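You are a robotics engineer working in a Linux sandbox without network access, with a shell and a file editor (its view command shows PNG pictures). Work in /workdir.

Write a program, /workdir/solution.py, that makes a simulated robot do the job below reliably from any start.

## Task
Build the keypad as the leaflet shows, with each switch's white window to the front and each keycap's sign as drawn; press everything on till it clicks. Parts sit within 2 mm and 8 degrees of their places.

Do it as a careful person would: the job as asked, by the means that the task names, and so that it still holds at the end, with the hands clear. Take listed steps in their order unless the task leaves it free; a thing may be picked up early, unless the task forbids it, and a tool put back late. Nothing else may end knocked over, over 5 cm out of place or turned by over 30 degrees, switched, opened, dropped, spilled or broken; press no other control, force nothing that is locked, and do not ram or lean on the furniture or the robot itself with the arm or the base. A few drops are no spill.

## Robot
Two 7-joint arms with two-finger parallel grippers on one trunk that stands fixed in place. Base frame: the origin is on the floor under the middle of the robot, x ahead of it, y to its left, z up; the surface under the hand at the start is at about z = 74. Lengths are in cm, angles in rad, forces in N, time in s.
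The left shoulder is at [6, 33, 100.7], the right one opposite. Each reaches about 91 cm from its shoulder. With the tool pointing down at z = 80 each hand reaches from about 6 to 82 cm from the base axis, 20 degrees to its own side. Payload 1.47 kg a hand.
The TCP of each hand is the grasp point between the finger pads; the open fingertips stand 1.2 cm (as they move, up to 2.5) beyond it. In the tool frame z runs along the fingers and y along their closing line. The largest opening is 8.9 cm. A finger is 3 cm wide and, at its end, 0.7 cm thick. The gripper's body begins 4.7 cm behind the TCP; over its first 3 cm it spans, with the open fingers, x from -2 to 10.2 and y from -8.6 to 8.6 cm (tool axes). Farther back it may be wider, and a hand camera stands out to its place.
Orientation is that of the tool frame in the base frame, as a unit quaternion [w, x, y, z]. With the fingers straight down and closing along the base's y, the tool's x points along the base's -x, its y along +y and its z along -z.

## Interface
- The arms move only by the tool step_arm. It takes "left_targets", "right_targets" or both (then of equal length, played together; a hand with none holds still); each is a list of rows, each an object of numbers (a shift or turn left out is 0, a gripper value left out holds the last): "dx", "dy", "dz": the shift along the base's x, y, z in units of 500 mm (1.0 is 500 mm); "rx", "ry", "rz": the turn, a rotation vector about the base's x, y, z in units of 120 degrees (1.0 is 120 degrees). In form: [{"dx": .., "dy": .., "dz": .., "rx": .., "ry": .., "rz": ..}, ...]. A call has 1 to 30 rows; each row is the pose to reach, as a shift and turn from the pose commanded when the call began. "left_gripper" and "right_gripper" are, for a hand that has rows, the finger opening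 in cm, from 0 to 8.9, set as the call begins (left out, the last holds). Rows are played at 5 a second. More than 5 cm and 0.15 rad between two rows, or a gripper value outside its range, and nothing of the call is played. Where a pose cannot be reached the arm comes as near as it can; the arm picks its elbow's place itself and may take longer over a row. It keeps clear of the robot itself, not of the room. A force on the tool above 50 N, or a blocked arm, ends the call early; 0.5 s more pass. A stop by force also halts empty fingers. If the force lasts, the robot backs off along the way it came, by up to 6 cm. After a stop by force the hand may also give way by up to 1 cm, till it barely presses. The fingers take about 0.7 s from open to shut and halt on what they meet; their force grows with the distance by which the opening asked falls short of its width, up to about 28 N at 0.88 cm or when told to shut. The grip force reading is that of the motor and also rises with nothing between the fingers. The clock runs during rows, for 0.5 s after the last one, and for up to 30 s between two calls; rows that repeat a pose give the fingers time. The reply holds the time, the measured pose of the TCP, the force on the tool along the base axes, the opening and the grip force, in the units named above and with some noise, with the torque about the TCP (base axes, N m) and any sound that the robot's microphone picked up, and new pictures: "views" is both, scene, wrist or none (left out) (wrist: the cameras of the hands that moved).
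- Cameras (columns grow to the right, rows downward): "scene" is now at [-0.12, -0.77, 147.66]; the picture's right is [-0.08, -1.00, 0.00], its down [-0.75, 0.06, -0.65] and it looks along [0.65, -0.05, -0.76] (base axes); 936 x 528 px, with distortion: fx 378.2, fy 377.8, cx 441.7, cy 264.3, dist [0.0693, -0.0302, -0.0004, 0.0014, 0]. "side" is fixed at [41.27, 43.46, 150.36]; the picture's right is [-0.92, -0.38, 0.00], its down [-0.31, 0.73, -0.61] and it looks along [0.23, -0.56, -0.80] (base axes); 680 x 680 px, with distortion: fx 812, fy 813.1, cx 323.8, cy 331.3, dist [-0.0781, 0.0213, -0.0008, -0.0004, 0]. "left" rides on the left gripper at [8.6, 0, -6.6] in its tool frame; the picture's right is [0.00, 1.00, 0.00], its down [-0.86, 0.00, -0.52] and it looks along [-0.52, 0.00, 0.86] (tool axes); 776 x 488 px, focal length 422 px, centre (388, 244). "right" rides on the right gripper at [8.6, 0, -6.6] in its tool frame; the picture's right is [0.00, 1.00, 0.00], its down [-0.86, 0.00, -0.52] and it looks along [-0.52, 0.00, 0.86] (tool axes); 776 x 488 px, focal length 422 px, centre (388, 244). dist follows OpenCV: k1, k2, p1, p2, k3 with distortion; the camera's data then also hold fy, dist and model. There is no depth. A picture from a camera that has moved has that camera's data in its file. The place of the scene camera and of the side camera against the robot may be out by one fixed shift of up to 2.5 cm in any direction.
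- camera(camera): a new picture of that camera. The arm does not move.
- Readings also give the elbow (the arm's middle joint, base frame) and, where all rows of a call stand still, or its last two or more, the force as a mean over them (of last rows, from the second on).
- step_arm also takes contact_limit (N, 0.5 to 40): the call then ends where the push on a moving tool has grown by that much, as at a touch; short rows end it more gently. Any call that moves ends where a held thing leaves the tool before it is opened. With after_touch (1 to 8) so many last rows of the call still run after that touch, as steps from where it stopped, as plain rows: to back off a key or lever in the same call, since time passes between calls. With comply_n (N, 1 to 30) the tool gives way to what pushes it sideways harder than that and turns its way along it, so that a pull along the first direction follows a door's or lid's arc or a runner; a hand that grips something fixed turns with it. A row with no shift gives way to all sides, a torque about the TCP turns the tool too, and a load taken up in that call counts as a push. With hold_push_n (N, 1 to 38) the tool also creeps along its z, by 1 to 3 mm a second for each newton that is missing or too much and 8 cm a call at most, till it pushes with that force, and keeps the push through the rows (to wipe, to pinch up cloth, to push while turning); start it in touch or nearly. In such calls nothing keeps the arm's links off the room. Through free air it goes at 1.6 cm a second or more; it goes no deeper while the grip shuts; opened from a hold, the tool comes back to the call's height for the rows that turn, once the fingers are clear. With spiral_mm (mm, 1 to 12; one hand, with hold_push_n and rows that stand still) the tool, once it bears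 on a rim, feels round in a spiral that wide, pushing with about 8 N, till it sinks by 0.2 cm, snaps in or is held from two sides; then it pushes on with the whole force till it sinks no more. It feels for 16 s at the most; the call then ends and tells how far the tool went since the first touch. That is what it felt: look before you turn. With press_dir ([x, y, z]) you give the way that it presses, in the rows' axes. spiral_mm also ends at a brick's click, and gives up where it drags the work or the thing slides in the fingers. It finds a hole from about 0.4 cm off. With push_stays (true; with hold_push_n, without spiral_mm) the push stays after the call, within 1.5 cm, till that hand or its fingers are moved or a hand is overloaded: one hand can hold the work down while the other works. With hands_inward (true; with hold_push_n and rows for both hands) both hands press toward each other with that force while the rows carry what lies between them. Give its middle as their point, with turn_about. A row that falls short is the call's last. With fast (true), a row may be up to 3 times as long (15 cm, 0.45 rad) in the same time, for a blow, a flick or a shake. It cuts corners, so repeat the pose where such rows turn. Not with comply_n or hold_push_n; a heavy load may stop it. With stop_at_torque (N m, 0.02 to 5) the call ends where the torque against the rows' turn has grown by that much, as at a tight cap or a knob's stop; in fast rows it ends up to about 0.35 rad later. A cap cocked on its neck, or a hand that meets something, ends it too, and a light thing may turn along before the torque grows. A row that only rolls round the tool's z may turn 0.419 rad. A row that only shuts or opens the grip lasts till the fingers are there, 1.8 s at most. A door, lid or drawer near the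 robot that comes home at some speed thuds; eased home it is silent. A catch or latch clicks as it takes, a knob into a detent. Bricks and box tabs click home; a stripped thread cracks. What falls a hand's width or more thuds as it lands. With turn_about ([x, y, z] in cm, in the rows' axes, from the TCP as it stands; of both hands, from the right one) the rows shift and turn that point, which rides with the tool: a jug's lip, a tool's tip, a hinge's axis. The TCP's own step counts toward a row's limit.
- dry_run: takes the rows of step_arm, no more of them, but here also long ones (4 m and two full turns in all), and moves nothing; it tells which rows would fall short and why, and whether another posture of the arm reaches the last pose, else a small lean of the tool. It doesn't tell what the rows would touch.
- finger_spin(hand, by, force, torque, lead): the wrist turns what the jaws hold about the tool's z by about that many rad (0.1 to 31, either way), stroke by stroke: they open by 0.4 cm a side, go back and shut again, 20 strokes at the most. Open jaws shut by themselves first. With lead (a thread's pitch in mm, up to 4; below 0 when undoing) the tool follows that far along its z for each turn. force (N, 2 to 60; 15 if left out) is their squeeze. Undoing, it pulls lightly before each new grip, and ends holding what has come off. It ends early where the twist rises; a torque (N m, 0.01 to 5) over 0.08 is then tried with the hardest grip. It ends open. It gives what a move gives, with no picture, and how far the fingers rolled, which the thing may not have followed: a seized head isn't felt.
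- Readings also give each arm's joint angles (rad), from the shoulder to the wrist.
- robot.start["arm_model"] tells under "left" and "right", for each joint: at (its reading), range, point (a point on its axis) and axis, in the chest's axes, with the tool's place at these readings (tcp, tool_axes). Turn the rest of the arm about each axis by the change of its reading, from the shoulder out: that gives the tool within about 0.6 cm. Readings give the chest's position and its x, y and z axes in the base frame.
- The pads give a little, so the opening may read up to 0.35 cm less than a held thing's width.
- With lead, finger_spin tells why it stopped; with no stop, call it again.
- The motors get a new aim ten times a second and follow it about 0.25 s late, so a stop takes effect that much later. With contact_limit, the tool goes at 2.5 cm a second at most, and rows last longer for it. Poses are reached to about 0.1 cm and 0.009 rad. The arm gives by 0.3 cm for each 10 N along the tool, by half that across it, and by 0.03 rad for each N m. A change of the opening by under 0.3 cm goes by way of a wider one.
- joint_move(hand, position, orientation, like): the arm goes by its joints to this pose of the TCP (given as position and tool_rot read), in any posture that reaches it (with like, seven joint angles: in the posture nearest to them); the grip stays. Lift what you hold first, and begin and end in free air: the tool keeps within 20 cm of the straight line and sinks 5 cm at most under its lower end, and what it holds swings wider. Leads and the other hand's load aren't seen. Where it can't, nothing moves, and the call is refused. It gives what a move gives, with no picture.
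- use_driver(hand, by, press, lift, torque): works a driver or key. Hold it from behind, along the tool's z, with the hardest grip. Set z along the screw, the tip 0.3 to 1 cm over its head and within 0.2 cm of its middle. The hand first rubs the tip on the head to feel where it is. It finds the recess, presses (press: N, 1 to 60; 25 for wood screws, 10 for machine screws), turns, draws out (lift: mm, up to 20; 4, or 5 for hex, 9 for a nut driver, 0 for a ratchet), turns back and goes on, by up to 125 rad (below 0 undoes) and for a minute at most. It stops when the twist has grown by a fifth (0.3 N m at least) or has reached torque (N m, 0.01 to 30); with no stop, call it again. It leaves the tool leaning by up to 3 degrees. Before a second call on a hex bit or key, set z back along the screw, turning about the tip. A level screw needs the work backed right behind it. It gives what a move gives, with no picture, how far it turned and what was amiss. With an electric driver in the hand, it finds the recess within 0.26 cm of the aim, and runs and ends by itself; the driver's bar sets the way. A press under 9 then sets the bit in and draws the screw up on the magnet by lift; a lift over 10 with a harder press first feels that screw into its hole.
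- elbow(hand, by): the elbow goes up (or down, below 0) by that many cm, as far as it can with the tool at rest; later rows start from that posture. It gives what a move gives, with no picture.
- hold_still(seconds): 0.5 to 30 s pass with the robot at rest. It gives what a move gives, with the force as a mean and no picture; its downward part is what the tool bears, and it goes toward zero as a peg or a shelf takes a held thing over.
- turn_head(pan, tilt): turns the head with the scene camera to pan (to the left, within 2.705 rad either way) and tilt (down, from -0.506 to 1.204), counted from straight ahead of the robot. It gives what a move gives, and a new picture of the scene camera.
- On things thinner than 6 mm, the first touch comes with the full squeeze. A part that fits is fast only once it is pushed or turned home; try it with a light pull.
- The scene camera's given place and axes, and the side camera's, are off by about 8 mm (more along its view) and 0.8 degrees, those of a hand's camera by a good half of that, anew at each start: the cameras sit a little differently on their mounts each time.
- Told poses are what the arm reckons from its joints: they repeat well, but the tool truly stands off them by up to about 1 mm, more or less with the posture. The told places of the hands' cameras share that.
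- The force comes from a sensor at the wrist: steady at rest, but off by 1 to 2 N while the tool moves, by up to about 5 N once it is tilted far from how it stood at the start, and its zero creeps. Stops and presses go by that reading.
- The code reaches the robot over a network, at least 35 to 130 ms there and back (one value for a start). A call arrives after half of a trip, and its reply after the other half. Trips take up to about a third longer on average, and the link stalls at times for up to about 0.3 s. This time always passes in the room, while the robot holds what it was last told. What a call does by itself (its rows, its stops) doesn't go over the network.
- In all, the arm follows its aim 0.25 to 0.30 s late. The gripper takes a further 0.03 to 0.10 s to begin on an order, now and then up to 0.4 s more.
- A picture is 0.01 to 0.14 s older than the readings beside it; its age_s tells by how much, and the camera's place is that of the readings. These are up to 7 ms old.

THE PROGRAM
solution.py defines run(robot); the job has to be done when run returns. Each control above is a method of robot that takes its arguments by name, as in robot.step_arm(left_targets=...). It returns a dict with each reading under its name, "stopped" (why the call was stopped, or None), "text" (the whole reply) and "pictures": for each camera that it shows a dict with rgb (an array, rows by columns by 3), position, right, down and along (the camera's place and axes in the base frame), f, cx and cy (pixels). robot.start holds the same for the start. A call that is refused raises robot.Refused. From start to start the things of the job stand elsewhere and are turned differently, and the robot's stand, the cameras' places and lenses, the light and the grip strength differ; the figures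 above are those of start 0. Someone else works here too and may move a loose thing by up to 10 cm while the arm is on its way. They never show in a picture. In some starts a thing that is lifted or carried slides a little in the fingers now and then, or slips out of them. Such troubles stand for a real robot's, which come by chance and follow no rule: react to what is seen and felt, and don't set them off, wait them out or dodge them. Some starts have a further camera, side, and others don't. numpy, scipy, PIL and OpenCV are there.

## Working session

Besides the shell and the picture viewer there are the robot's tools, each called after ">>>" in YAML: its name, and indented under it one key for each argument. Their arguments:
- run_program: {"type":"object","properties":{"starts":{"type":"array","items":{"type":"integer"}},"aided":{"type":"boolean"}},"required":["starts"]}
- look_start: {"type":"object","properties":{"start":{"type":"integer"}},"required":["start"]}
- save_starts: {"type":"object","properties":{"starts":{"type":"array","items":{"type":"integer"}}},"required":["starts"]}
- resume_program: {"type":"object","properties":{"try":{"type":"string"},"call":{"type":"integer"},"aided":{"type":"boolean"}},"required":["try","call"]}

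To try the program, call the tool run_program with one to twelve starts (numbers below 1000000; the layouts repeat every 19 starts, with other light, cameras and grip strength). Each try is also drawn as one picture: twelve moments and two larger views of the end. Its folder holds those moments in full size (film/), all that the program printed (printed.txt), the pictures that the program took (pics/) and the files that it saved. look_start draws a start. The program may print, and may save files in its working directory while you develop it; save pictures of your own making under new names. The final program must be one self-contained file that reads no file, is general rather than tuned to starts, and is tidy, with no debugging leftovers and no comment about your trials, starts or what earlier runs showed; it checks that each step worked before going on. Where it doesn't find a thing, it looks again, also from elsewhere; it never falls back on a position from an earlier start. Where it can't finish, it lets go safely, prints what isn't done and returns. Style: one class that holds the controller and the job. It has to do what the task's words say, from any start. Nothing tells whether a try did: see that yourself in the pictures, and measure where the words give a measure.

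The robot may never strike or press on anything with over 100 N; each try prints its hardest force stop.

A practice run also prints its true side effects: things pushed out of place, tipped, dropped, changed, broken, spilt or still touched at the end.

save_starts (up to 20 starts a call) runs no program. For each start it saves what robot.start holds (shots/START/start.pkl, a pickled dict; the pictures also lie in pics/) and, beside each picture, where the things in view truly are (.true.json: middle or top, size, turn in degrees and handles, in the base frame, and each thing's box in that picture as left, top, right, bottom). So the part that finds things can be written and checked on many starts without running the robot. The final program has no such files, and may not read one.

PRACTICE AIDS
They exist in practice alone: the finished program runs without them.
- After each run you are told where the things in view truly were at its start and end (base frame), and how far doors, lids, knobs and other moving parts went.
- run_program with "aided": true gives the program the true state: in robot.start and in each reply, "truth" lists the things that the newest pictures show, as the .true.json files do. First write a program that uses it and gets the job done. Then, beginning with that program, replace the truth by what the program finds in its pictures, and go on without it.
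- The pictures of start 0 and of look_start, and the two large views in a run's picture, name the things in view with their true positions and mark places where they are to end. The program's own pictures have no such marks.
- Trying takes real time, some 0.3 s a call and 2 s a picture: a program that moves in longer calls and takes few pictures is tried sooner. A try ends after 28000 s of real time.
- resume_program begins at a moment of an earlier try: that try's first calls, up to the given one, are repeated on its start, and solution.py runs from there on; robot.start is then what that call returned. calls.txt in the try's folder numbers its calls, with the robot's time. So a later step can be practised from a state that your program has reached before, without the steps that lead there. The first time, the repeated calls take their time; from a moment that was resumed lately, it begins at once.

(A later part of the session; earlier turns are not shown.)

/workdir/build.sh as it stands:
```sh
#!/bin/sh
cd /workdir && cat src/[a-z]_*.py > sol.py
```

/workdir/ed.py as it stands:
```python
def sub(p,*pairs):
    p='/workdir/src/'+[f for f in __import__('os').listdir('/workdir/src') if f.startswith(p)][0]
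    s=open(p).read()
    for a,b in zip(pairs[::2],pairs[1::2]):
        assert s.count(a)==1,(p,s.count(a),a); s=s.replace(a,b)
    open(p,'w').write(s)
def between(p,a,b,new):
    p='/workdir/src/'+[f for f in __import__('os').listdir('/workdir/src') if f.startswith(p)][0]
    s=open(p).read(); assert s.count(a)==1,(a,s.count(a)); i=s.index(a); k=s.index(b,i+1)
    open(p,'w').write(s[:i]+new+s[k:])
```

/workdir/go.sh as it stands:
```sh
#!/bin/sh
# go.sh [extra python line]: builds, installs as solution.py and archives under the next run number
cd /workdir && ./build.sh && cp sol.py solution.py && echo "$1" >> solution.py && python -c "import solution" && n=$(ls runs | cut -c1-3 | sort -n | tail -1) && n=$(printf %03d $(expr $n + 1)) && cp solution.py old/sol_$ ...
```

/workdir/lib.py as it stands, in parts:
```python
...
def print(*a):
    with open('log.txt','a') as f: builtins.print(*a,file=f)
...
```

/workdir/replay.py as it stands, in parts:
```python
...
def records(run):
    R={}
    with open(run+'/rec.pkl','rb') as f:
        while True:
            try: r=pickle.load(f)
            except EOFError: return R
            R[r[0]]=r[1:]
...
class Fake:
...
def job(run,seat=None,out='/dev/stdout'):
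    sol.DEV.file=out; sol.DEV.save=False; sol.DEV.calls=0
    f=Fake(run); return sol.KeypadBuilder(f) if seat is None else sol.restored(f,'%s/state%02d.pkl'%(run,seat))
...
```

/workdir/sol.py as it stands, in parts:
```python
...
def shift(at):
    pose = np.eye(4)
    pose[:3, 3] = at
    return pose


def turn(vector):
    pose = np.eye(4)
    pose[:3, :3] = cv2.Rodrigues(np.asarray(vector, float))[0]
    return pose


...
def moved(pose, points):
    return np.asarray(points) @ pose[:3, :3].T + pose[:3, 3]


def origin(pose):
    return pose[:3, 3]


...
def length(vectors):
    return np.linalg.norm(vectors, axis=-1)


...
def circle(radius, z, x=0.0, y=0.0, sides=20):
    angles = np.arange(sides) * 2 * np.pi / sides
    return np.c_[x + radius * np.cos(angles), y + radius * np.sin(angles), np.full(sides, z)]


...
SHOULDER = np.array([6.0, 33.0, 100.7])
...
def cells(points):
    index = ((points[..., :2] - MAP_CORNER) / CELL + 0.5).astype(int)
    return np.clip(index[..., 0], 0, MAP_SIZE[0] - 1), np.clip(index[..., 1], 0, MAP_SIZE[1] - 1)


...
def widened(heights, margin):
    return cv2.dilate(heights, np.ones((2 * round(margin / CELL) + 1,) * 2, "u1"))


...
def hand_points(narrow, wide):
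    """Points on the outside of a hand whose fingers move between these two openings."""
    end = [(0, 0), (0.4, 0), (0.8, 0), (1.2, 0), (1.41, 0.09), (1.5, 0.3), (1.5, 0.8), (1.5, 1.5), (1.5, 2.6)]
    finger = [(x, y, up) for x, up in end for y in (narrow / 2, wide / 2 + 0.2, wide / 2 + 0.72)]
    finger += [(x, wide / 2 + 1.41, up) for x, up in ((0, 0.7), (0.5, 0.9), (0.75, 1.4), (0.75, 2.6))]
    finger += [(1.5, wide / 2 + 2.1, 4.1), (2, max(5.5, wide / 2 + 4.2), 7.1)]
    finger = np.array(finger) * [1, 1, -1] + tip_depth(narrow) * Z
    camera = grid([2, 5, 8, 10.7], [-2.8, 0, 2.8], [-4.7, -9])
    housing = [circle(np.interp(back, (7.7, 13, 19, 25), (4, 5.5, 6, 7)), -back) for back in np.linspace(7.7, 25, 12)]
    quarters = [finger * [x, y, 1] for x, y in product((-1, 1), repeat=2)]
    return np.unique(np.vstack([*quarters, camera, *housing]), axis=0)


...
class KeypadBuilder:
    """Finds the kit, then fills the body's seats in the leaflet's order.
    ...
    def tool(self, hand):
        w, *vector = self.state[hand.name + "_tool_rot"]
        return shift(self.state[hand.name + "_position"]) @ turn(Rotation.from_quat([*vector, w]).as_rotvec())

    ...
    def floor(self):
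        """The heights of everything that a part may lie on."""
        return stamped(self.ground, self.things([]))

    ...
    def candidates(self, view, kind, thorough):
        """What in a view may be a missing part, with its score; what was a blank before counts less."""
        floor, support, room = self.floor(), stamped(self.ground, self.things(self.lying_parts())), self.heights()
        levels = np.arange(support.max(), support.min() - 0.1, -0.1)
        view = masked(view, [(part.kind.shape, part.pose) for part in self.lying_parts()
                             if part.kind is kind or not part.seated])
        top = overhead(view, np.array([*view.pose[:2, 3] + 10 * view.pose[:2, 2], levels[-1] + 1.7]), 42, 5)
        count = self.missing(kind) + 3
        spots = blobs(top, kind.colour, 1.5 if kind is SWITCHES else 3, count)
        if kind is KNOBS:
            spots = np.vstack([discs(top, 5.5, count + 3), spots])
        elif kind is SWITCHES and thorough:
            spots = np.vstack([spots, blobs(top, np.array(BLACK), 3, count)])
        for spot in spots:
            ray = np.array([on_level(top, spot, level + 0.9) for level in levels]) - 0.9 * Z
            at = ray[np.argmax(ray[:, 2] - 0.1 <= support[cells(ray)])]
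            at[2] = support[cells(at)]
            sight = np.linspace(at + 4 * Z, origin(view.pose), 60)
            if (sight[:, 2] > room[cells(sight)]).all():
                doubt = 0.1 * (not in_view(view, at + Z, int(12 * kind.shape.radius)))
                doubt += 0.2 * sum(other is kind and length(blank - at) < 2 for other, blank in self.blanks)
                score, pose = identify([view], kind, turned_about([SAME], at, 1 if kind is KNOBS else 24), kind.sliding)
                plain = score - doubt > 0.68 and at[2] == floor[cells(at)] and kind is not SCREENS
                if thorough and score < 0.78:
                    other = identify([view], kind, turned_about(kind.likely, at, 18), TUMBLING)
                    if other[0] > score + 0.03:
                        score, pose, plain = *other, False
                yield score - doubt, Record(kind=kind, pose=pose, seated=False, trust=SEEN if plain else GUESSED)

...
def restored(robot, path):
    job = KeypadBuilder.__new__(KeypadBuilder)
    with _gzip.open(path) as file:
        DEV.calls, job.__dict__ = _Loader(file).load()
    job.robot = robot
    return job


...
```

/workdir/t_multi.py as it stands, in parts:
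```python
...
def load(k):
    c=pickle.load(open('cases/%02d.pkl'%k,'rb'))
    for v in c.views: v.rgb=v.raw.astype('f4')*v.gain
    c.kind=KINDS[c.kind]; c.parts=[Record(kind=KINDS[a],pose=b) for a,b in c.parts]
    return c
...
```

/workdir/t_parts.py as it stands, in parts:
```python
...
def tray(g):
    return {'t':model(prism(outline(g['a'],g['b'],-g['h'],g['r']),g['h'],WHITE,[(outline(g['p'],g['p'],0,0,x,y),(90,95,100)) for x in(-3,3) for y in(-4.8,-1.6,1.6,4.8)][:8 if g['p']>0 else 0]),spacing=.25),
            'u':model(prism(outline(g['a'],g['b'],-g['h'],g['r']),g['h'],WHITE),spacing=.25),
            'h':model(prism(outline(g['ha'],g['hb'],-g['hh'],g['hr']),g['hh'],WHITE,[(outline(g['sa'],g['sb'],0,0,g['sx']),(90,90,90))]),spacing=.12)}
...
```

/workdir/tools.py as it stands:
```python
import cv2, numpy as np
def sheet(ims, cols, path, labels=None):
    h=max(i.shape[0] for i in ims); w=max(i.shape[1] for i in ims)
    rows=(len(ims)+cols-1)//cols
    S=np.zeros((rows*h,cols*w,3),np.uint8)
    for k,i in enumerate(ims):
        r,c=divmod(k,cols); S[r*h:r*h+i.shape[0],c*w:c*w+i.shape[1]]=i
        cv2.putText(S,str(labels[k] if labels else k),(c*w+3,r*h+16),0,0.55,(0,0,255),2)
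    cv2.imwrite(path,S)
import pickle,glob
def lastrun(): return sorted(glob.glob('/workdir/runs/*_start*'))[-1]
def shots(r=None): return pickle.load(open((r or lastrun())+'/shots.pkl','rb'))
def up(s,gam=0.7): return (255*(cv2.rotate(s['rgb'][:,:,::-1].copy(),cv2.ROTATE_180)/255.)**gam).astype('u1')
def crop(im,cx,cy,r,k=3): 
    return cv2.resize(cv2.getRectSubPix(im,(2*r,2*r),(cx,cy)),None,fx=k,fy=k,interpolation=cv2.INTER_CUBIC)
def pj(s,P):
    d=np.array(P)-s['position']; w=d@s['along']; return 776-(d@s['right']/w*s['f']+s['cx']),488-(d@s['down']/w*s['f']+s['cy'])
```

```bash
cd /workdir && ls runs | tail -12 && grep -n -B6 -A2 "a finger met" runs/013_start1/log.txt | head -60; grep -n -B6 -A2 "a finger met" runs/013_start4/log.txt | head -40; cat replay.py; cat t_crop.py
```

```text
011_start2
011_start3
011_start5
011_start7
012_start14
012_start2
012_start23
012_start7
013_start1
013_start4
013_start6
013_start8
277- 356  722.7       eased [-0.08 0.03 -0.02 0.003 0.000 -0.001] [0.20 -0.90 0.60] [-0.14 0.01 -0.32]
278- 357  723.7       let go [-0.09 0.05 -0.04 0.003 0.000 -0.001] [0.10 0.30 0.30] 2.24
279- 358  724.9 plan switch left cost 9.55 from [50.73 10.73 75.42] 74.36 to [61.71 13.89 75.71] 0.00 leans 69.36 5.00 own 1.24
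280- 361  734.5    seen 0.84 [-0.12 0.06 0.00 0.000 0.000 -0.011]
281- 363  736.9       NOTE stopped in row 4 (left hand): the force on the tool changed by as much as was asked; the commanded pose now lies on the row's line, as far along as the tool got
282- 363  736.9       settle [-0.03 0.03 0.86 0.000 -0.004 -0.001]
283: 363  736.9 TROUBLE a finger met something beside the switch
284- 366  741.0    follow tray [0.03 0.01 -0.02 0.000 -0.000 0.000] 0.86
285- 366  741.0 plan switch right cost 9.78 from [50.69 10.80 75.43] 73.19 to [61.74 23.50 75.69] 0.00 leans 5.37 68.00 own 1.54
--
329- 423  855.3    follow tray [0.02 -0.01 -0.00 -0.000 0.000 0.000] 0.93
330- 423  855.3    noticed screen 0.82 [68.16 10.92 75.74 2.21 2.18 0.009]
331- 423  855.3 plan screen left cost 15.71 from [68.16 10.92 75.74] 177.93 to [50.95 10.80 75.96] 90.00 leans 69.21 22.00 own 1.76
332- 425  869.2    seen 0.82 [0.03 -0.02 -0.04 -0.005 0.026 0.008]
333- 427  872.0       NOTE stopped in row 4 (left hand): the force on the tool changed by as much as was asked; the commanded pose now lies on the row's line, as far along as the tool got
334- 427  872.0       settle [0.01 0.06 0.82 0.000 0.001 0.008]
335: 427  872.0 TROUBLE a finger met something beside the screen
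336- 430  876.0    follow body [-0.01 0.01 0.01 -0.000 0.000 0.000] 0.70
337- 430  876.0    follow tray [-0.06 -0.02 0.01 0.000 0.000 0.000] 0.86
173- 185  262.8       eased [0.01 0.01 0.03 0.001 0.001 -0.002] [-0.10 0.00 2.60] [-0.02 0.01 -0.05]
174- 186  263.8       let go [-0.02 0.02 -0.08 -0.007 0.001 0.009] [0.40 -0.30 0.40] 2.24
175- 187  265.1 plan switch left cost 9.49 from [50.73 5.63 75.38] 74.36 to [55.74 8.99 75.70] 0.00 leans 69.36 5.00 own 1.24
176- 189  272.4    seen 0.83 [-0.08 -0.08 0.00 -0.000 0.000 -0.019]
177- 191  274.8       NOTE stopped in row 4 (left hand): the force on the tool changed by as much as was asked; the commanded pose now lies on the row's line, as far along as the tool got
178- 191  274.8       settle [0.03 -0.04 0.85 -0.000 -0.002 -0.000]
179: 191  274.8 TROUBLE a finger met something beside the switch
180- 194  279.2    follow body [0.09 0.06 0.02 0.000 0.000 0.001] 0.81
181- 194  279.2    follow tray [-0.02 -0.04 0.00 0.000 -0.000 -0.001] 0.97
"""replay.py RUN [seat]: runs sol offline on the recorded replies"""
import sys,pickle,cv2,os,glob,numpy as np
import sol
def records(run):
    R={}
    with open(run+'/rec.pkl','rb') as f:
        while True:
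            try: r=pickle.load(f)
            except EOFError: return R
            R[r[0]]=r[1:]
import functools
@functools.cache
def names(run):
    files=sorted((int(os.path.basename(f).split('_')[0]),f) for f in glob.glob(run+'/pics/*.png')); first=[n for n,f in files if n==files[0][0] and len([1 for m,_ in files if m==n])>1]
    return dict(zip([n for n,r in records(run).items() if r[0]=='camera'],[f for n,f in files[len(first):]]))
def full(run,n,reply):
    return {**reply,'pictures':{c:{**p,'rgb':cv2.imread(names(run).get(n) or '%s/pics/000_%s.png'%(run,c))[:,:,::-1].copy()} for c,p in reply['pictures'].items()}}
class Fake:
    Refused=KeyError
    def __init__(s,run): s.run=run; s.R=records(run); s.start=full(run,0,s.R[0][2]) if 0 in s.R else None
    def __getattr__(s,control):
        def call(**a):
            sol.DEV.calls+=1; n=sol.DEV.calls
            if n not in s.R or s.R[n][0]!=control: raise SystemError('diverged at %d'%n)
            sol.DEV.t=s.R[n][2].get('t',sol.DEV.t)
            return full(s.run,n,s.R[n][2])
        return call
def job(run,seat=None,out='/dev/stdout'):
    sol.DEV.file=out; sol.DEV.save=False; sol.DEV.calls=0
    f=Fake(run); return sol.KeypadBuilder(f) if seat is None else sol.restored(f,'%s/state%02d.pkl'%(run,seat))
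def view(run,n,j,R=None):
    R=R or records(run); r=full(run,n,R[n][2]); name=list(r['pictures'])[0]; hand=j.hands[name=='right']
    k=n-1
    while R[k][0]=='camera': k-=1
    j.state=R[k][2]; sol.DEV.calls=n-1; j.robot=Fake.__new__(Fake); j.robot.run=run; j.robot.R=R
    return j.look(hand)
if __name__=='__main__':
    j=job(sys.argv[1],int(sys.argv[2]) if len(sys.argv)>2 and sys.argv[2]!='-' else None)
    if len(sys.argv)>3: sol.DEV.seats=int(sys.argv[3])
    try: j.build()
    except SystemError as e: print(e)
"""t_crop.py RUN SEAT x,y,z R OUT n n n...: crops round a point in these calls' pictures (nearest camera call <= n)"""
import sys,replay,numpy as np,cv2
from sol import *
from tools import sheet
run,seat,at,R,out=sys.argv[1:6]; run='runs/'+run; at=np.array(eval(at)); R=float(R)
j=replay.job(run,int(seat),'/dev/null'); Rr=replay.records(run); ims=[]; labs=[]
for n in map(int,sys.argv[6:]):
    while Rr[n][0]!='camera': n-=1
    v=replay.view(run,n,j,Rr); c=project(v,at); d=length(at-origin(v.pose)); r=R*v.f/d; k=150/r
    im=cv2.warpAffine(v.rgb[:,:,::-1].copy(),np.array([[k,0,150-k*c[0]],[0,k,150-k*c[1]]]),(300,300),flags=cv2.INTER_CUBIC)
    ims.append(cv2.rotate((255*np.clip(im/255,0,1)**.6).astype('u1'),cv2.ROTATE_180)); labs.append('%d d%.0f'%(n,d))
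sheet(ims,5,'v/'+out,labs)
```

```bash
cd /workdir && cat > t_hit.py <<'E'
import replay,numpy as np
from sol import *
np.set_printoptions(precision=2,suppress=True,linewidth=150)
for run,seat,n in (('runs/013_start1',8,363),('runs/013_start1',8,427),('runs/013_start4',5,191),('runs/013_start8',8,268),('runs/013_start8',8,275)):
    R=replay.records(run); j=replay.job(run,seat,'/dev/null')
    print(run,n)
    for k in range(n-2,n+1):
        if R[k][0]!='step_arm': continue
        r=R[k][2]; j.state=r
        h=j.hands[0] if 'left_targets' in R[k][1] else j.hands[1]
        T=j.tool(h); F=np.array(r[h.name+'_force']); M=np.array(r[h.name+'_moment'])
        print(k,h.name,origin(T),'z',T[:3,2],'x',T[:3,0],'F',F,'M',M,'elbow',r[h.name+'_elbow'],'q',r[h.name+'_joint angles'])
        print('    tool F',T[:3,:3].T@F,'M',T[:3,:3].T@M, r['stopped'])
E
OMP_NUM_THREADS=1 python t_hit.py; sed -n '/^ 26[0-9] /,/^ 29[0-2] /p' runs/013_start8/log.txt | head -50
```

```text
runs/013_start1 363
362 left [52.23 12.37 78.73] z [-0.67 -0.65 -0.35] x [-0.25 -0.24  0.94] F [ 0.4 -0.7 -0.5] M [ 0.    0.08 -0.12] elbow [33.8, 39.49, 108.99] q [-0.333, 1.138, 0.595, 1.319, 0.358, 1.609, -2.323]
    tool F [-0.4  -0.78  0.37] M [-0.13  0.06 -0.01] None
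363 left [52.21 12.41 77.96] z [-0.67 -0.65 -0.35] x [-0.26 -0.25  0.93] F [ 0.2 -0.3 -0.3] M [ 0.01  0.05 -0.07] elbow [33.9, 39.5, 108.7] q [-0.33, 1.152, 0.592, 1.314, 0.351, 1.6, -2.328]
    tool F [-0.26 -0.35  0.17] M [-0.08  0.03 -0.01] stopped in row 4 (left hand): the force on the tool changed by as much as was asked; the commanded pose now lies on the row's line, as far along as the tool got
runs/013_start1 427
426 left [68.18 12.53 78.68] z [-0.01 -0.94 -0.35] x [-0.01 -0.35  0.94] F [-0.1 -0.6 -0.8] M [-0.06  0.   -0.02] elbow [31.92, 47.1, 104.6] q [-0.648, 1.34, 0.995, 1.438, 0.307, 0.869, -1.963]
    tool F [-0.54  0.1   0.84] M [-0.02  0.06  0.01] None
427 left [68.21 12.52 77.89] z [ 0.   -0.94 -0.35] x [-0.   -0.35  0.94] F [ 0.1 -0.1 -0.3] M [-0.03  0.03 -0.06] elbow [31.99, 47.11, 104.3] q [-0.646, 1.351, 0.99, 1.44, 0.307, 0.853, -1.97]
    tool F [-0.25 -0.1   0.2 ] M [-0.07  0.03 -0.01] stopped in row 4 (left hand): the force on the tool changed by as much as was asked; the commanded pose now lies on the row's line, as far along as the tool got
runs/013_start4 191
190 left [52.34  7.1  78.74] z [-0.68 -0.65 -0.35] x [-0.26 -0.24  0.94] F [-0.1 -0.4  0.2] M [ 0.05 -0.03  0.  ] elbow [33.59, 26.91, 109.91] q [0.253, 1.082, -0.19, 1.216, 0.977, 1.85, -2.553]
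    tool F [ 0.31 -0.22  0.26] M [-0.01 -0.06 -0.01] None
191 left [52.32  7.09 77.92] z [-0.67 -0.65 -0.35] x [-0.26 -0.24  0.94] F [-0.1 -0.5  0.5] M [ 0.08 -0.06  0.01] elbow [33.8, 26.91, 109.52] q [0.251, 1.098, -0.185, 1.213, 0.976, 1.84, -2.559]
    tool F [ 0.62 -0.29  0.22] M [ 0.   -0.1  -0.02] stopped in row 4 (left hand): the force on the tool changed by as much as was asked; the commanded pose now lies on the row's line, as far along as the tool got
runs/013_start8 268
266 right [55.83  7.35 79.39] z [-0.06  0.92 -0.38] x [0.01 0.38 0.92] F [-1.9  0.6  4.4] M [-0.5  -0.08 -0.16] elbow [32.31, -45.81, 95.09] q [-0.627, 1.716, 1.306, 1.826, -0.7, 0.408, -1.171]
    tool F [ 4.29 -1.99 -1.01] M [-0.18 -0.5   0.01] None
268 right [55.72  7.34 79.27] z [-0.07  0.92 -0.38] x [0.   0.38 0.92] F [-4.6 -0.4 10.6] M [-1.11 -0.06 -0.42] elbow [32.32, -45.72, 94.98] q [-0.627, 1.719, 1.309, 1.82, -0.698, 0.424, -1.18]
    tool F [ 9.63 -4.89 -4.12] M [-0.41 -1.1   0.18] None
runs/013_start8 275
273 right [55.94  7.36 79.24] z [-0.07  0.92 -0.38] x [0.   0.38 0.92] F [-10.1  -1.   16. ] M [-1.62  0.08 -0.94] elbow [32.31, -45.61, 94.89] q [-0.621, 1.724, 1.312, 1.808, -0.693, 0.431, -1.183]
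    tool F [ 14.36 -10.6   -6.36] M [-0.85 -1.58  0.54] None
274 right [55.94  7.36 79.24] z [-0.07  0.92 -0.38] x [0.   0.38 0.92] F [-10.   -1.1  15.9] M [-1.61  0.08 -0.93] elbow [32.31, -45.61, 94.89] q [-0.621, 1.723, 1.312, 1.808, -0.693, 0.433, -1.183]
    tool F [ 14.25 -10.51  -6.37] M [-0.84 -1.57  0.53] None
275 right [55.89  7.35 79.28] z [-0.08  0.92 -0.38] x [0.   0.38 0.93] F [-9.9  0.2 15.5] M [-1.57  0.08 -0.92] elbow [32.3, -45.59, 94.8] q [-0.623, 1.73, 1.318, 1.803, -0.688, 0.447, -1.192]
    tool F [ 14.4  -10.34  -4.9 ] M [-0.82 -1.53  0.54] None
 261  435.7       settle [-0.00 -0.05 -0.03 0.003 -0.001 -0.002]
 262  436.7    gripped 1.58 [-0.20 0.50 0.50] [0.01 -0.04 -0.01 0.003 -0.001 -0.002]
 265  441.6    in hand 0.86 [0.02 -0.03 0.03 -0.057 0.000 -0.000] w 1.58
 265  441.6    follow tray [0.00 0.02 0.01 0.000 0.000 0.000] 0.97
 267  442.6    in hand 0.82 [-0.00 0.00 0.01 -0.011 0.003 0.001] w 1.58
 267  442.6    follow tray [-0.01 -0.01 -0.01 0.000 0.000 -0.000] 0.98
 268  443.8       press [-0.14 0.05 1.30 -0.008 -0.001 -0.005] [-2.70 -1.00 6.20] 
 269  444.6       eased [-0.14 0.05 1.30 -0.009 -0.003 -0.008] [-1.70 -0.60 6.20] [0.00 0.00 0.00]
 272  446.3    in hand 0.84 [-0.00 0.00 0.00 -0.003 -0.001 0.000] w 1.58
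 272  446.3    follow tray [0.01 0.01 -0.00 -0.000 0.000 0.000] 0.98
 273  447.5       press [-0.03 0.06 1.27 -0.008 0.000 -0.009] [-3.00 -1.00 4.90] 
 274  448.3       eased [-0.03 0.06 1.27 -0.006 0.001 -0.008] [-2.90 -1.10 4.80] [0.00 0.00 0.00]
 277  450.1    in hand 0.86 [-0.00 0.00 0.00 -0.003 0.001 -0.000] w 1.58
 277  450.1    follow tray [0.01 0.00 0.03 0.000 0.000 -0.000] 0.97
 278  451.1       press [0.11 0.07 1.19 -0.005 0.001 0.005] [1.20 0.50 3.70] 
 279  451.9       eased [0.11 0.07 1.18 -0.007 -0.001 0.001] [1.50 0.70 3.30] [0.00 0.00 0.00]
 282  453.6    in hand 0.85 [-0.00 0.00 0.00 -0.001 -0.002 -0.000] w 1.58
 282  453.6    follow tray [-0.01 -0.00 -0.01 -0.000 0.000 -0.000] 0.98
 283  454.6       press [0.09 -0.04 1.19 -0.009 -0.003 -0.007] [-0.80 -1.90 4.10] 
 284  455.4       eased [0.09 -0.04 1.18 -0.012 -0.004 -0.006] [-0.90 -2.30 3.80] [0.00 0.00 0.00]
 287  457.0    in hand 0.85 [-0.00 0.00 0.00 -0.001 -0.002 -0.001] w 1.58
 287  457.0    follow tray [0.02 -0.00 0.00 -0.000 0.000 0.000] 0.98
 288  458.0       press [0.04 0.12 1.23 -0.004 0.002 0.001] [-0.40 1.30 4.90] 
 289  458.8       eased [0.04 0.12 1.22 -0.006 -0.000 0.001] [-0.40 1.60 5.00] [0.00 0.00 0.00]
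 290  459.6 TROUBLE the switch would not go in
```

```bash
cd /workdir && cat > t_hs.py <<'E'
import json,cv2,numpy as np,pickle
from sol import *
ims=[]
for s in (0,3,7):
  S=pickle.load(open('shots/%d/start.pkl'%s,'rb'))
  for cam in ('scene','side'):
    if cam not in S['pictures']: continue
    p=S['pictures'][cam]; rgb=p['rgb'][:,:,::-1].copy()
    R=np.column_stack([p[k] for k in('right','down','along')]); K=np.array([[p['f'],0,p['cx']],[0,p.get('fy',p['f']),p['cy']],[0,0,1]])
    for h in ('left',):
        w,*v=S[h+'_tool_rot']; T=shift(S[h+'_position'])@turn(Rotation.from_quat([*v,w]).as_rotvec())
        def pr(P):
            Q=(moved(T,P)-p['position'])@R
            return cv2.projectPoints(Q,np.zeros(3),np.zeros(3),K,np.array(p['dist'],float))[0][:,0]
        c=pr([[0,0,-10]])[0]; k=4 if cam=='scene' else 1.6
        im=cv2.warpAffine(rgb,np.array([[k,0,400-k*c[0]],[0,k,400-k*c[1]]]),(800,800),flags=cv2.INTER_CUBIC)
        im=(255*(im/255)**.6).astype('u1')
        for r,b,col in ((4,7.7,(0,0,255)),(5.5,8.3,(0,255,0)),(5.5,13,(255,0,0)),(6,19,(255,0,255))):
            q=(pr(circle(r,-b,sides=40))-c)*k+400
            cv2.polylines(im,[q.astype('i4')],True,col,1)
        ims.append(im)
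cv2.imwrite('v/hs.png',np.hstack(ims[:2])); print(len(ims))
E
python t_hs.py
```

```text
6
```

View /workdir/v/hs.png

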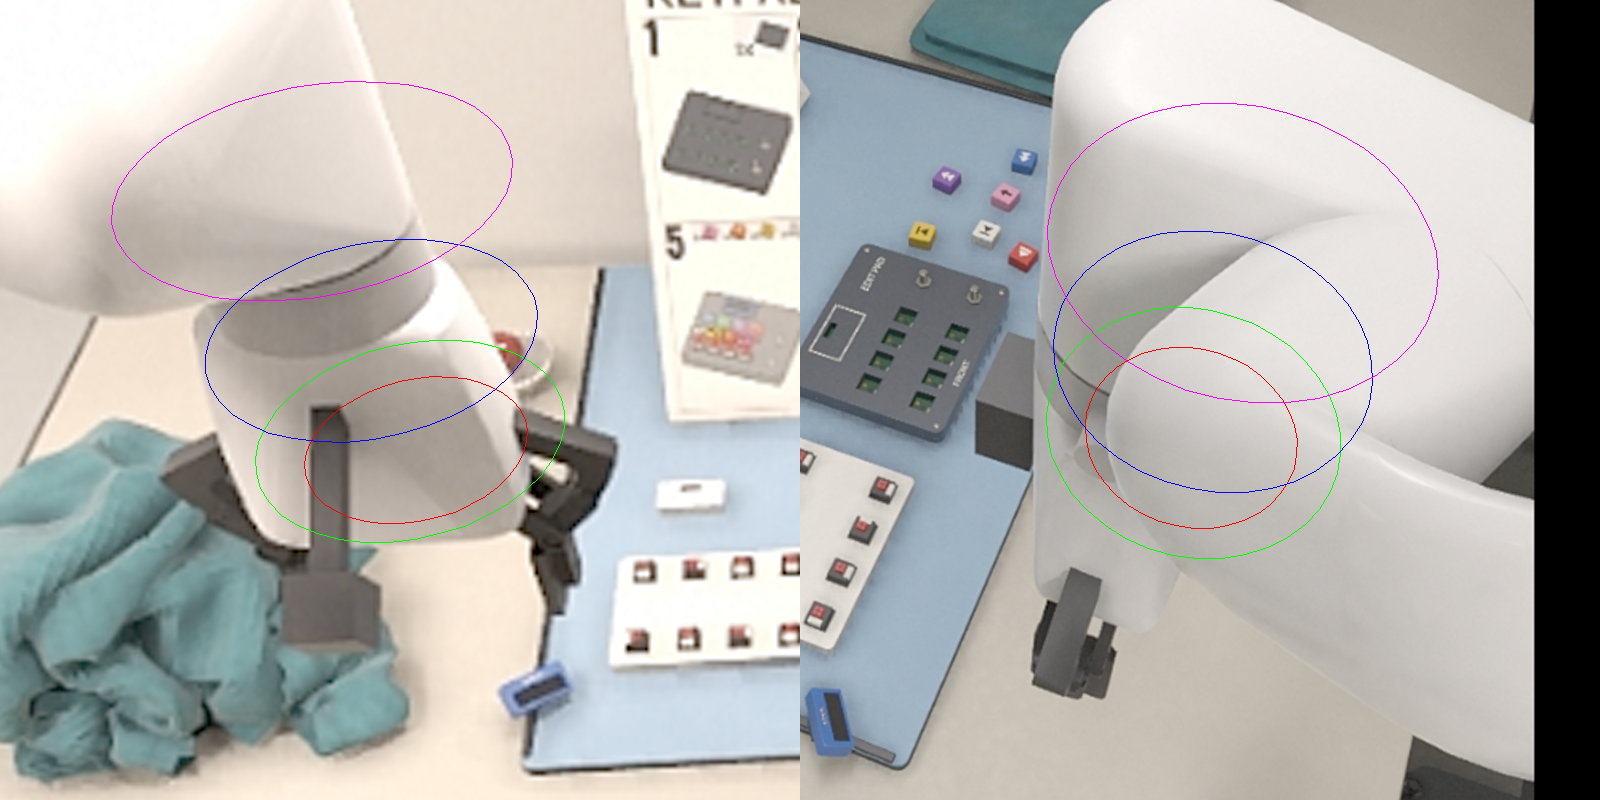

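```bash
cd /workdir && cat > t_hit2.py <<'E'
import replay,numpy as np,glob
from sol import *
np.set_printoptions(precision=2,suppress=True,linewidth=150)
for run in sorted(glob.glob('runs/013*')):
    R=replay.records(run); j=replay.job(run,0,'/dev/null'); last=-9
    print(run,'body',origin(j.body.pose),'tray',origin(j.tray.pose))
    for k in sorted(R):
        if R[k][0]!='step_arm': continue
        r=R[k][2]; j.state=r
        h=j.hands[0] if 'left_targets' in R[k][1] else j.hands[1]
        T=j.tool(h); F=np.array(r[h.name+'_force']); M=np.array(r[h.name+'_moment'])
        if T[2,2]>-.6:
            p=moved(T,[-5*np.sign(T[2,0]),0,-8.3])
            if p[2]<77.2 and (k>last+4 or r['stopped'] or length(M)>.25): print(k,h.name,origin(T),'zz %.2f xz %.2f'%(T[2,2],T[2,0]),'pt',p,'floor %.2f'%widened(j.floor(),.8)[cells(p)],'F',F,'M',M,'STOP'*bool(r['stopped'])); last=k
E
OMP_NUM_THREADS=1 python t_hit2.py | head -70
```

```text
runs/013_start1 body [59.79  1.97 76.36] tray [58.74 18.68 75.73]
295 left [55.66 15.49 78.43] zz -0.37 xz 0.93 pt [55.63 25.06 76.91] floor 75.73 F [ 0.2 -0.3 -0.4] M [-0.02  0.01 -0.06] 
362 left [52.23 12.37 78.73] zz -0.35 xz 0.94 pt [59.06 19.02 76.99] floor 75.73 F [ 0.4 -0.7 -0.5] M [ 0.    0.08 -0.12] 
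363 left [52.21 12.41 77.96] zz -0.35 xz 0.93 pt [59.04 19.07 76.23] floor 75.73 F [ 0.2 -0.3 -0.3] M [ 0.01  0.05 -0.07] STOP
377 right [61.94 21.89 78.64] zz -0.37 xz 0.93 pt [61.91 12.34 77.03] floor 75.73 F [-1.6 -0.1  2.7] M [-0.36 -0.09 -0.24] 
378 right [61.87 21.86 78.55] zz -0.37 xz 0.93 pt [61.84 12.31 76.93] floor 75.73 F [-1.9 -0.5  4.2] M [-0.33 -0.11 -0.25] 
379 right [61.84 21.73 78.16] zz -0.37 xz 0.93 pt [61.78 12.17 76.56] floor 75.73 F [0.2 0.1 3.8] M [-0.28 -0.17 -0.32] 
380 right [61.85 21.8  78.11] zz -0.36 xz 0.93 pt [61.89 12.25 76.48] floor 75.73 F [-1.6 -3.   6. ] M [-0.28 -0.14 -0.27] 
381 right [61.85 21.8  78.11] zz -0.36 xz 0.93 pt [61.89 12.25 76.48] floor 75.73 F [-1.5 -3.   5.9] M [-0.26 -0.14 -0.28] 
382 right [61.83 21.8  78.1 ] zz -0.37 xz 0.93 pt [61.86 12.24 76.5 ] floor 75.73 F [-1.7  0.1  2.6] M [-0.33 -0.12 -0.26] 
426 left [68.18 12.53 78.68] zz -0.35 xz 0.94 pt [68.29 22.05 76.87] floor 75.51 F [-0.1 -0.6 -0.8] M [-0.06  0.   -0.02] 
427 left [68.21 12.52 77.89] zz -0.35 xz 0.94 pt [68.2  22.05 76.11] floor 75.51 F [ 0.1 -0.1 -0.3] M [-0.03  0.03 -0.06] STOP
434 left [68.23 12.64 77.12] zz -0.44 xz 0.90 pt [68.36 22.3  76.33] floor 75.51 F [-1.1  0.7  0.5] M [-0.08 -0.04  0.02] STOP
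runs/013_start4 body [59.7  -2.94 76.33] tray [58.73 13.78 75.63]
190 left [52.34  7.1  78.74] zz -0.35 xz 0.94 pt [59.22 13.69 76.98] floor 75.63 F [-0.1 -0.4  0.2] M [ 0.05 -0.03  0.  ] 
191 left [52.32  7.09 77.92] zz -0.35 xz 0.94 pt [59.19 13.7  76.18] floor 75.63 F [-0.1 -0.5  0.5] M [ 0.08 -0.06  0.01] STOP
204 right [53.98  8.82 78.84] zz -0.36 xz 0.93 pt [44.44  8.72 77.14] floor 73.93 F [-0.4  0.3  1.2] M [-0.01  0.15 -0.05] 
209 right [53.92  8.89 77.97] zz -0.35 xz 0.94 pt [44.39  8.83 76.21] floor 73.93 F [0.1 0.1 2.9] M [0.01 0.19 0.  ] 
444 left [ 49.1  -12.62  77.25] zz -0.51 xz 0.86 pt [ 39.41 -12.55  77.17] floor 73.93 F [ 0.7 -0.7  0. ] M [0.07 0.06 0.11] 
runs/013_start6 body [64.69  2.06 76.34] tray [63.63 18.75 75.74]
224 left [53.01 -1.46 78.7 ] zz -0.35 xz 0.94 pt [43.48 -1.37 76.93] floor 73.94 F [ 0.5 -1.1  0.8] M [0.03 0.13 0.15] 
runs/013_start8 body [59.72 -3.   76.39] tray [58.74 13.74 75.81]
250 left [52.46  7.13 78.72] zz -0.35 xz 0.94 pt [59.15 13.92 76.97] floor 75.81 F [0.4 0.5 0.3] M [ 0.01 -0.02  0.01] 
251 left [52.45  7.1  77.92] zz -0.36 xz 0.93 pt [59.13 13.92 76.28] floor 75.81 F [0.  1.1 1.6] M [ 0.12 -0.11  0.07] STOP
308 right [48.52  5.77 78.78] zz -0.35 xz 0.94 pt [38.99  5.83 77.02] floor 73.99 F [0.6 0.5 1.5] M [-0.06  0.19 -0.04] 
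393 left [63.31 -6.54 78.84] zz -0.34 xz 0.94 pt [ 54.47 -10.04  76.98] floor 76.39 F [-0.5  0.4  0.3] M [-0.04 -0.02 -0.07] 
420 left [48.7   5.73 77.48] zz -0.49 xz 0.87 pt [39.02  5.7  77.16] floor 73.99 F [-0.1  0.5 -0.4] M [-0.05 -0.09 -0.06] 
```

```bash
cd /workdir && cat t_route.py t_reg.py t_cand.py
```

```text
from replay import *; from sol import *; import sol,time,sys
np.set_printoptions(suppress=True,precision=2,linewidth=200)
run='runs/011_start14'
print([(round(tilt(p)/DEG)) for p in SWITCHES.others],[len(g.tools) for k in (SWITCHES,SCREENS,CAPS[0],KNOBS) for g in k.grips])
for seat in map(int,sys.argv[1:]):
    j=job(run,seat); sol.log=lambda *a:None
    kind=j.seats[seat].kind
    for p in j.loose(kind,j.parts)[1:]: j.forget(p)
    part=j.loose(kind,j.parts)[0]; seen=set()
    for P in kind.others:
      key=round(tilt(P)/DEG/4),(round(P[2,0]) if kind is SCREENS else 0)
      if key in seen: continue
      seen.add(key)
      out=[]
      for yaw in (0,2.0):
        part.pose=shift(j.free_spot(part))@turn(yaw*Z)@P
        legs=[];t=time.time()
        for k in range(5):
            leg=j.plan(j.seats[seat])
            if not leg: legs.append('FAIL'); break
            T=part.pose@leg.grasp; U=leg.end.pose@leg.grasp
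            i=np.argmin(abs(leg.grip.tools-leg.grasp).sum((1,2)))
            legs.append('%d>%d(%.2f)t%d'%(np.arccos(-T[2,2])/DEG,np.arccos(-U[2,2])/DEG,np.exp(-leg.grip.costs[i]/1.2),tilt(leg.end.pose)/DEG)); part.pose=leg.end.pose
            if leg.end.base is j.body: break
        out.append(' '.join(legs))
      print(kind.name,P[2,:3],' | '.join(out),'%.1fs'%(time.time()-t),flush=True)
"""t_reg.py MODE RUN...: survey + pre-grasp scores on recorded runs"""
import sys,re,time,replay,sol,numpy as np
from sol import *
mode=sys.argv[1]
if mode=='rgb':
    f0=sol.features; sol.features=lambda rgb,shape: f0(rgb,shape) if shape is KNOB or shape is SCREEN else rgb.astype('f4')
else: sol.STRESS=float(mode)
allS={}
for run in sys.argv[2:]:
    j=replay.job(run,0,'/tmp/l%s.txt'%mode); R=replay.records(run); n0=sol.DEV.calls; open(sol.DEV.file,'w').close()
    ref=list(j.parts); views=[replay.view(run,n,j,R) for n in range(1,n0+1) if R[n][0]=='camera']
    b=j.find_fixture(BODY,views[:2]+views[4:6],[60,0,76.4])
    j.parts=[]; t=time.time(); j.map_bench(views); t=time.time()-t
    bad=[p.kind.name for p in j.parts if not any(q.kind is p.kind and length(difference(p.pose,q.pose)[:3])<.5 and (p.kind is KNOBS or length(difference(p.pose,q.pose)[3:])<.25) for q in ref)]
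    sc={}
    for l in open(sol.DEV.file):
        m=re.search(r'(noticed (\w+)( keycap)?|fixture) ([\d.]+)',l)
        if m: sc.setdefault('cap' if m[3] else m[2] or 'fix',[]).append(float(m[4]))
    print(run[5:],'body %.2f'%b[0],'missing',[k.name for k in KINDS if j.missing(k)],'differ',bad,{k:(min(v),round(np.mean(v),2)) for k,v in sc.items()},'%.0fs'%t,flush=True)
"""suspects found in single views of the cases"""
import sys,pickle,time,numpy as np,sol
from sol import *
from t_multi import load
for k in eval(sys.argv[1]):
    c=load(k); j=KeypadBuilder.__new__(KeypadBuilder)
    j.hands=[]; j.ground=c.ground; j.obstacles=0*c.ground; j.blanks=[]; j.fixtures=[Record(shape=(BODY,TRAY,HOLDER)[a],pose=p) for a,p in c.fix]
    j.parts=c.parts; body=j.fixtures[0]
    for p in j.parts: p.seated=bool((abs(origin(inverse(body.pose)@p.pose)[:2])<[6,6.8]).all())
    j.missing=lambda kind:1
    for v in [v for v in c.views if v.d>19][:4]:
        t=time.time(); f=sorted(j.candidates(v,c.kind,True),key=first,reverse=True)
        f=[(s,p) for s,p in f if j.is_vacant(middle_of(p))]
        tr=[(round(s,2),p.trust,round(length(middle_of(p)-c.at),1)) for s,p in f if length(middle_of(p)-c.at)<2]
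        fa=[(round(s,2),p.trust,middle_of(p)[:2].round().tolist()) for s,p in f if length(middle_of(p)-c.at)>=2 and s>.3]
        print(k,c.kind.name[:6],v.n,int(v.d),str(tr[:1]).replace('np.float64',''),'  other',str(fa[:4]).replace('np.float64',''),'%.0fs'%(time.time()-t),flush=True)
```

```bash
cd /workdir && python - <<'E'
from ed import *
sub('e','''housing = [circle(np.interp(back, (7.7, 13, 19, 25), (4, 5.5, 6, 7)), -back) for back in np.linspace(7.7, 25, 12)]''',
'''housing = [circle(np.interp(back, (7.7, 19, 25), (5.4, 6, 7)), -back) for back in np.linspace(7.7, 25, 12)]''')
sub('f','''            if (sight[:, 2] > room[cells(sight)]).all():
''','''            reach = length([at[0], abs(at[1])] - SHOULDER[:2])
            if reach < 84 and (sight[:, 2] > room[cells(sight)]).all():
''')
s=open('replay.py').read()
s=s.replace("f=Fake(run); return sol.KeypadBuilder(f) if seat is None else sol.restored(f,'%s/state%02d.pkl'%(run,seat))",
"""f=Fake(run); j=sol.KeypadBuilder(f) if seat is None else sol.restored(f,'%s/state%02d.pkl'%(run,seat))
    j.__dict__.setdefault('blanks',[])
    for p in j.parts: p.__dict__.setdefault('trust',1)
    return j""")
open('replay.py','w').write(s)
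s=open('t_route.py').read().replace('.others','.likely'); open('t_route.py','w').write(s)
s=open('t_reg.py').read()
a=s.index("if mode=='rgb'"); b=s.index('allS')
s=s[:a]+s[b:]
s=s.replace("'differ',bad,","'differ',bad,'guessed',[p.kind.name for p in j.parts if p.trust==0],")
open('t_reg.py','w').write(s)
E
./build.sh; export OMP_NUM_THREADS=1; (timeout 560 python t_route.py 6 8 12 17 > /tmp/route.txt 2>&1 &) ; timeout 560 python t_reg.py a runs/011_start{11,3,12,16,2,5,7,14} 2>&1; cat /tmp/route.txt
```

```text
011_start11 body 0.83 missing [] differ ['screen'] guessed ['screen'] {'fix': (0.76, np.float64(0.84)), 'cap': (0.83, np.float64(0.92)), 'screen': (0.81, np.float64(0.81)), 'switch': (0.76, np.float64(0.79)), 'knob': (0.79, np.float64(0.8))} 17s
011_start3 body 0.88 missing [] differ [] guessed ['screen'] {'fix': (0.75, np.float64(0.84)), 'switch': (0.81, np.float64(0.85)), 'screen': (0.97, np.float64(0.97)), 'cap': (0.86, np.float64(0.92)), 'knob': (0.78, np.float64(0.79))} 16s
011_start12 body 0.83 missing [] differ [] guessed ['screen'] {'fix': (0.76, np.float64(0.82)), 'cap': (0.8, np.float64(0.91)), 'switch': (0.78, np.float64(0.81)), 'screen': (0.78, np.float64(0.78)), 'knob': (0.8, np.float64(0.84))} 24s
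011_start16 body 0.81 missing [] differ [] guessed ['screen'] {'fix': (0.78, np.float64(0.82)), 'cap': (0.81, np.float64(0.9)), 'screen': (0.82, np.float64(0.82)), 'switch': (0.78, np.float64(0.8)), 'knob': (0.84, np.float64(0.86))} 18s
011_start2 body 0.85 missing [] differ [] guessed ['screen'] {'fix': (0.78, np.float64(0.84)), 'cap': (0.81, np.float64(0.91)), 'switch': (0.82, np.float64(0.86)), 'screen': (0.85, np.float64(0.85)), 'knob': (0.82, np.float64(0.82))} 14s
011_start5 body 0.83 missing [] differ ['screen'] guessed ['screen'] {'fix': (0.76, np.float64(0.84)), 'switch': (0.81, np.float64(0.84)), 'screen': (0.87, np.float64(0.87)), 'cap': (0.86, np.float64(0.94)), 'knob': (0.82, np.float64(0.84))} 17s
011_start7 body 0.84 missing [] differ [] guessed ['screen'] {'fix': (0.77, np.float64(0.86)), 'cap': (0.88, np.float64(0.93)), 'switch': (0.84, np.float64(0.86)), 'screen': (0.87, np.float64(0.87)), 'knob': (0.8, np.float64(0.8))} 13s
011_start14 body 0.86 missing [] differ [] guessed ['screen'] {'fix': (0.78, np.float64(0.84)), 'cap': (0.8, np.float64(0.92)), 'switch': (0.8, np.float64(0.86)), 'screen': (0.89, np.float64(0.89)), 'knob': (0.81, np.float64(0.82))} 12s
[103, 103, 101, 97, 74, 74, 74, 74, 36, 138, 138, 140, 27, 27, 0, 142, 180] [10656, 10656, 15892, 25872, 14924, 14924, 11656]
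switch [ 0.   -0.97 -0.23] 13>15(0.55)t74 69>4(0.36)t0 0>0(0.49)t0 | 13>15(0.55)t74 69>4(0.36)t0 0>0(0.49)t0 4.2s
switch [-0.98  0.   -0.19] 10>15(0.56)t74 69>4(0.36)t0 0>0(0.49)t0 | 10>15(0.56)t74 69>4(0.36)t0 0>0(0.49)t0 4.1s
switch [ 0.99  0.   -0.13] 7>15(0.61)t74 69>4(0.36)t0 0>0(0.49)t0 | 7>15(0.61)t74 69>4(0.36)t0 0>0(0.49)t0 4.6s
switch [0.   0.96 0.27] 6>68(0.28)t0 0>0(0.49)t0 | 6>68(0.28)t0 0>0(0.49)t0 2.2s
switch [0.59 0.   0.81] 36>0(0.50)t0 0>0(0.49)t0 | 36>0(0.50)t0 0>0(0.49)t0 0.8s
switch [ 0.    0.67 -0.74] 47>15(0.40)t74 69>4(0.36)t0 0>0(0.49)t0 | 47>15(0.40)t74 69>4(0.36)t0 0>0(0.49)t0 5.4s
switch [-0.65  0.   -0.76] 4>60(0.53)t74 69>4(0.30)t0 0>0(0.49)t0 | 49>15(0.35)t74 69>4(0.36)t0 0>0(0.49)t0 5.0s
switch [0.2  0.4  0.89] 18>10(0.32)t0 | 18>10(0.32)t0 0.2s
switch [0. 0. 1.] 0>0(0.61)t0 | 0>0(0.61)t0 0.1s
switch [ 0.61 -0.   -0.79] 7>60(0.53)t74 6>68(0.28)t0 0>0(0.49)t0 | 52>15(0.35)t74 69>4(0.36)t0 0>0(0.49)t0 5.2s
switch [ 0.  0. -1.] FAIL | FAIL 2.2s
screen [ 0.  0. -1.] 67>22(0.30)t89 29>60(0.52)t0 0>0(0.57)t0 | 67>22(0.23)t89 29>33(0.52)t26 26>0(0.56)t0 8.4s
screen [0.46 0.   0.89] 22>4(0.49)t0 | 22>4(0.49)t0 0.1s
screen [-1.  0.  0.] 21>68(0.48)t0 0>0(0.57)t0 | 59>30(0.39)t0 0>0(0.57)t0 5.3s
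screen [1. 0. 0.] 29>33(0.44)t26 26>0(0.56)t0 | 29>33(0.44)t26 26>0(0.56)t0 4.6s
screen [ 0. -1.  0.] 59>30(0.39)t0 0>0(0.57)t0 | 44>45(0.40)t0 0>0(0.57)t0 5.2s
blue keycap [ 0.  0. -1.] 60>30(0.25)t89 29>33(0.48)t26 11>14(0.75)t0 | 60>30(0.25)t89 29>33(0.48)t26 4>21(0.67)t0 10.9s
blue keycap [0. 0. 1.] 0>0(0.42)t0 | 0>0(0.42)t0 0.1s
```

```bash
cd /workdir && cat > strip.py <<'E'
"""strip.py: builds the final solution.py from src/ without the development lines"""
import glob,re
text=''.join(open(f).read() for f in sorted(glob.glob('/workdir/src/[a-y]_*.py')))
lines=[re.sub(r'#F ','',l) for l in text.split('\n') if not l.rstrip().endswith('#D')]
open('/workdir/final.py','w').write('\n'.join(lines))
print(len(lines),'lines; longest',max(map(len,lines)))
E
python strip.py && python -c "import final" && python -m pyflakes final.py 2>&1 | head; cat /tmp/route.txt | tail -12; cp -r src old/src_ctx8a; ./go.sh 'TIME_LIMIT=2000'
```

```text
1685 lines; longest 125
python3.13: No module named pyflakes
switch [0.2  0.4  0.89] 18>10(0.32)t0 | 18>10(0.32)t0 0.2s
switch [0. 0. 1.] 0>0(0.61)t0 | 0>0(0.61)t0 0.1s
switch [ 0.61 -0.   -0.79] 7>60(0.53)t74 6>68(0.28)t0 0>0(0.49)t0 | 52>15(0.35)t74 69>4(0.36)t0 0>0(0.49)t0 5.2s
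switch [ 0.  0. -1.] FAIL | FAIL 2.2s
screen [ 0.  0. -1.] 67>22(0.30)t89 29>60(0.52)t0 0>0(0.57)t0 | 67>22(0.23)t89 29>33(0.52)t26 26>0(0.56)t0 8.4s
screen [0.46 0.   0.89] 22>4(0.49)t0 | 22>4(0.49)t0 0.1s
screen [-1.  0.  0.] 21>68(0.48)t0 0>0(0.57)t0 | 59>30(0.39)t0 0>0(0.57)t0 5.3s
screen [1. 0. 0.] 29>33(0.44)t26 26>0(0.56)t0 | 29>33(0.44)t26 26>0(0.56)t0 4.6s
screen [ 0. -1.  0.] 59>30(0.39)t0 0>0(0.57)t0 | 44>45(0.40)t0 0>0(0.57)t0 5.2s
blue keycap [ 0.  0. -1.] 60>30(0.25)t89 29>33(0.48)t26 11>14(0.75)t0 | 60>30(0.25)t89 29>33(0.48)t26 4>21(0.67)t0 10.9s
blue keycap [0. 0. 1.] 0>0(0.42)t0 | 0>0(0.42)t0 0.1s
blue keycap [ 0.   -1.   -0.03] 23>41(0.39)t26 4>21(0.67)t0 | 23>41(0.39)t26 4>21(0.67)t0 4.9s
next run 014
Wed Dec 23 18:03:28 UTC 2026
```

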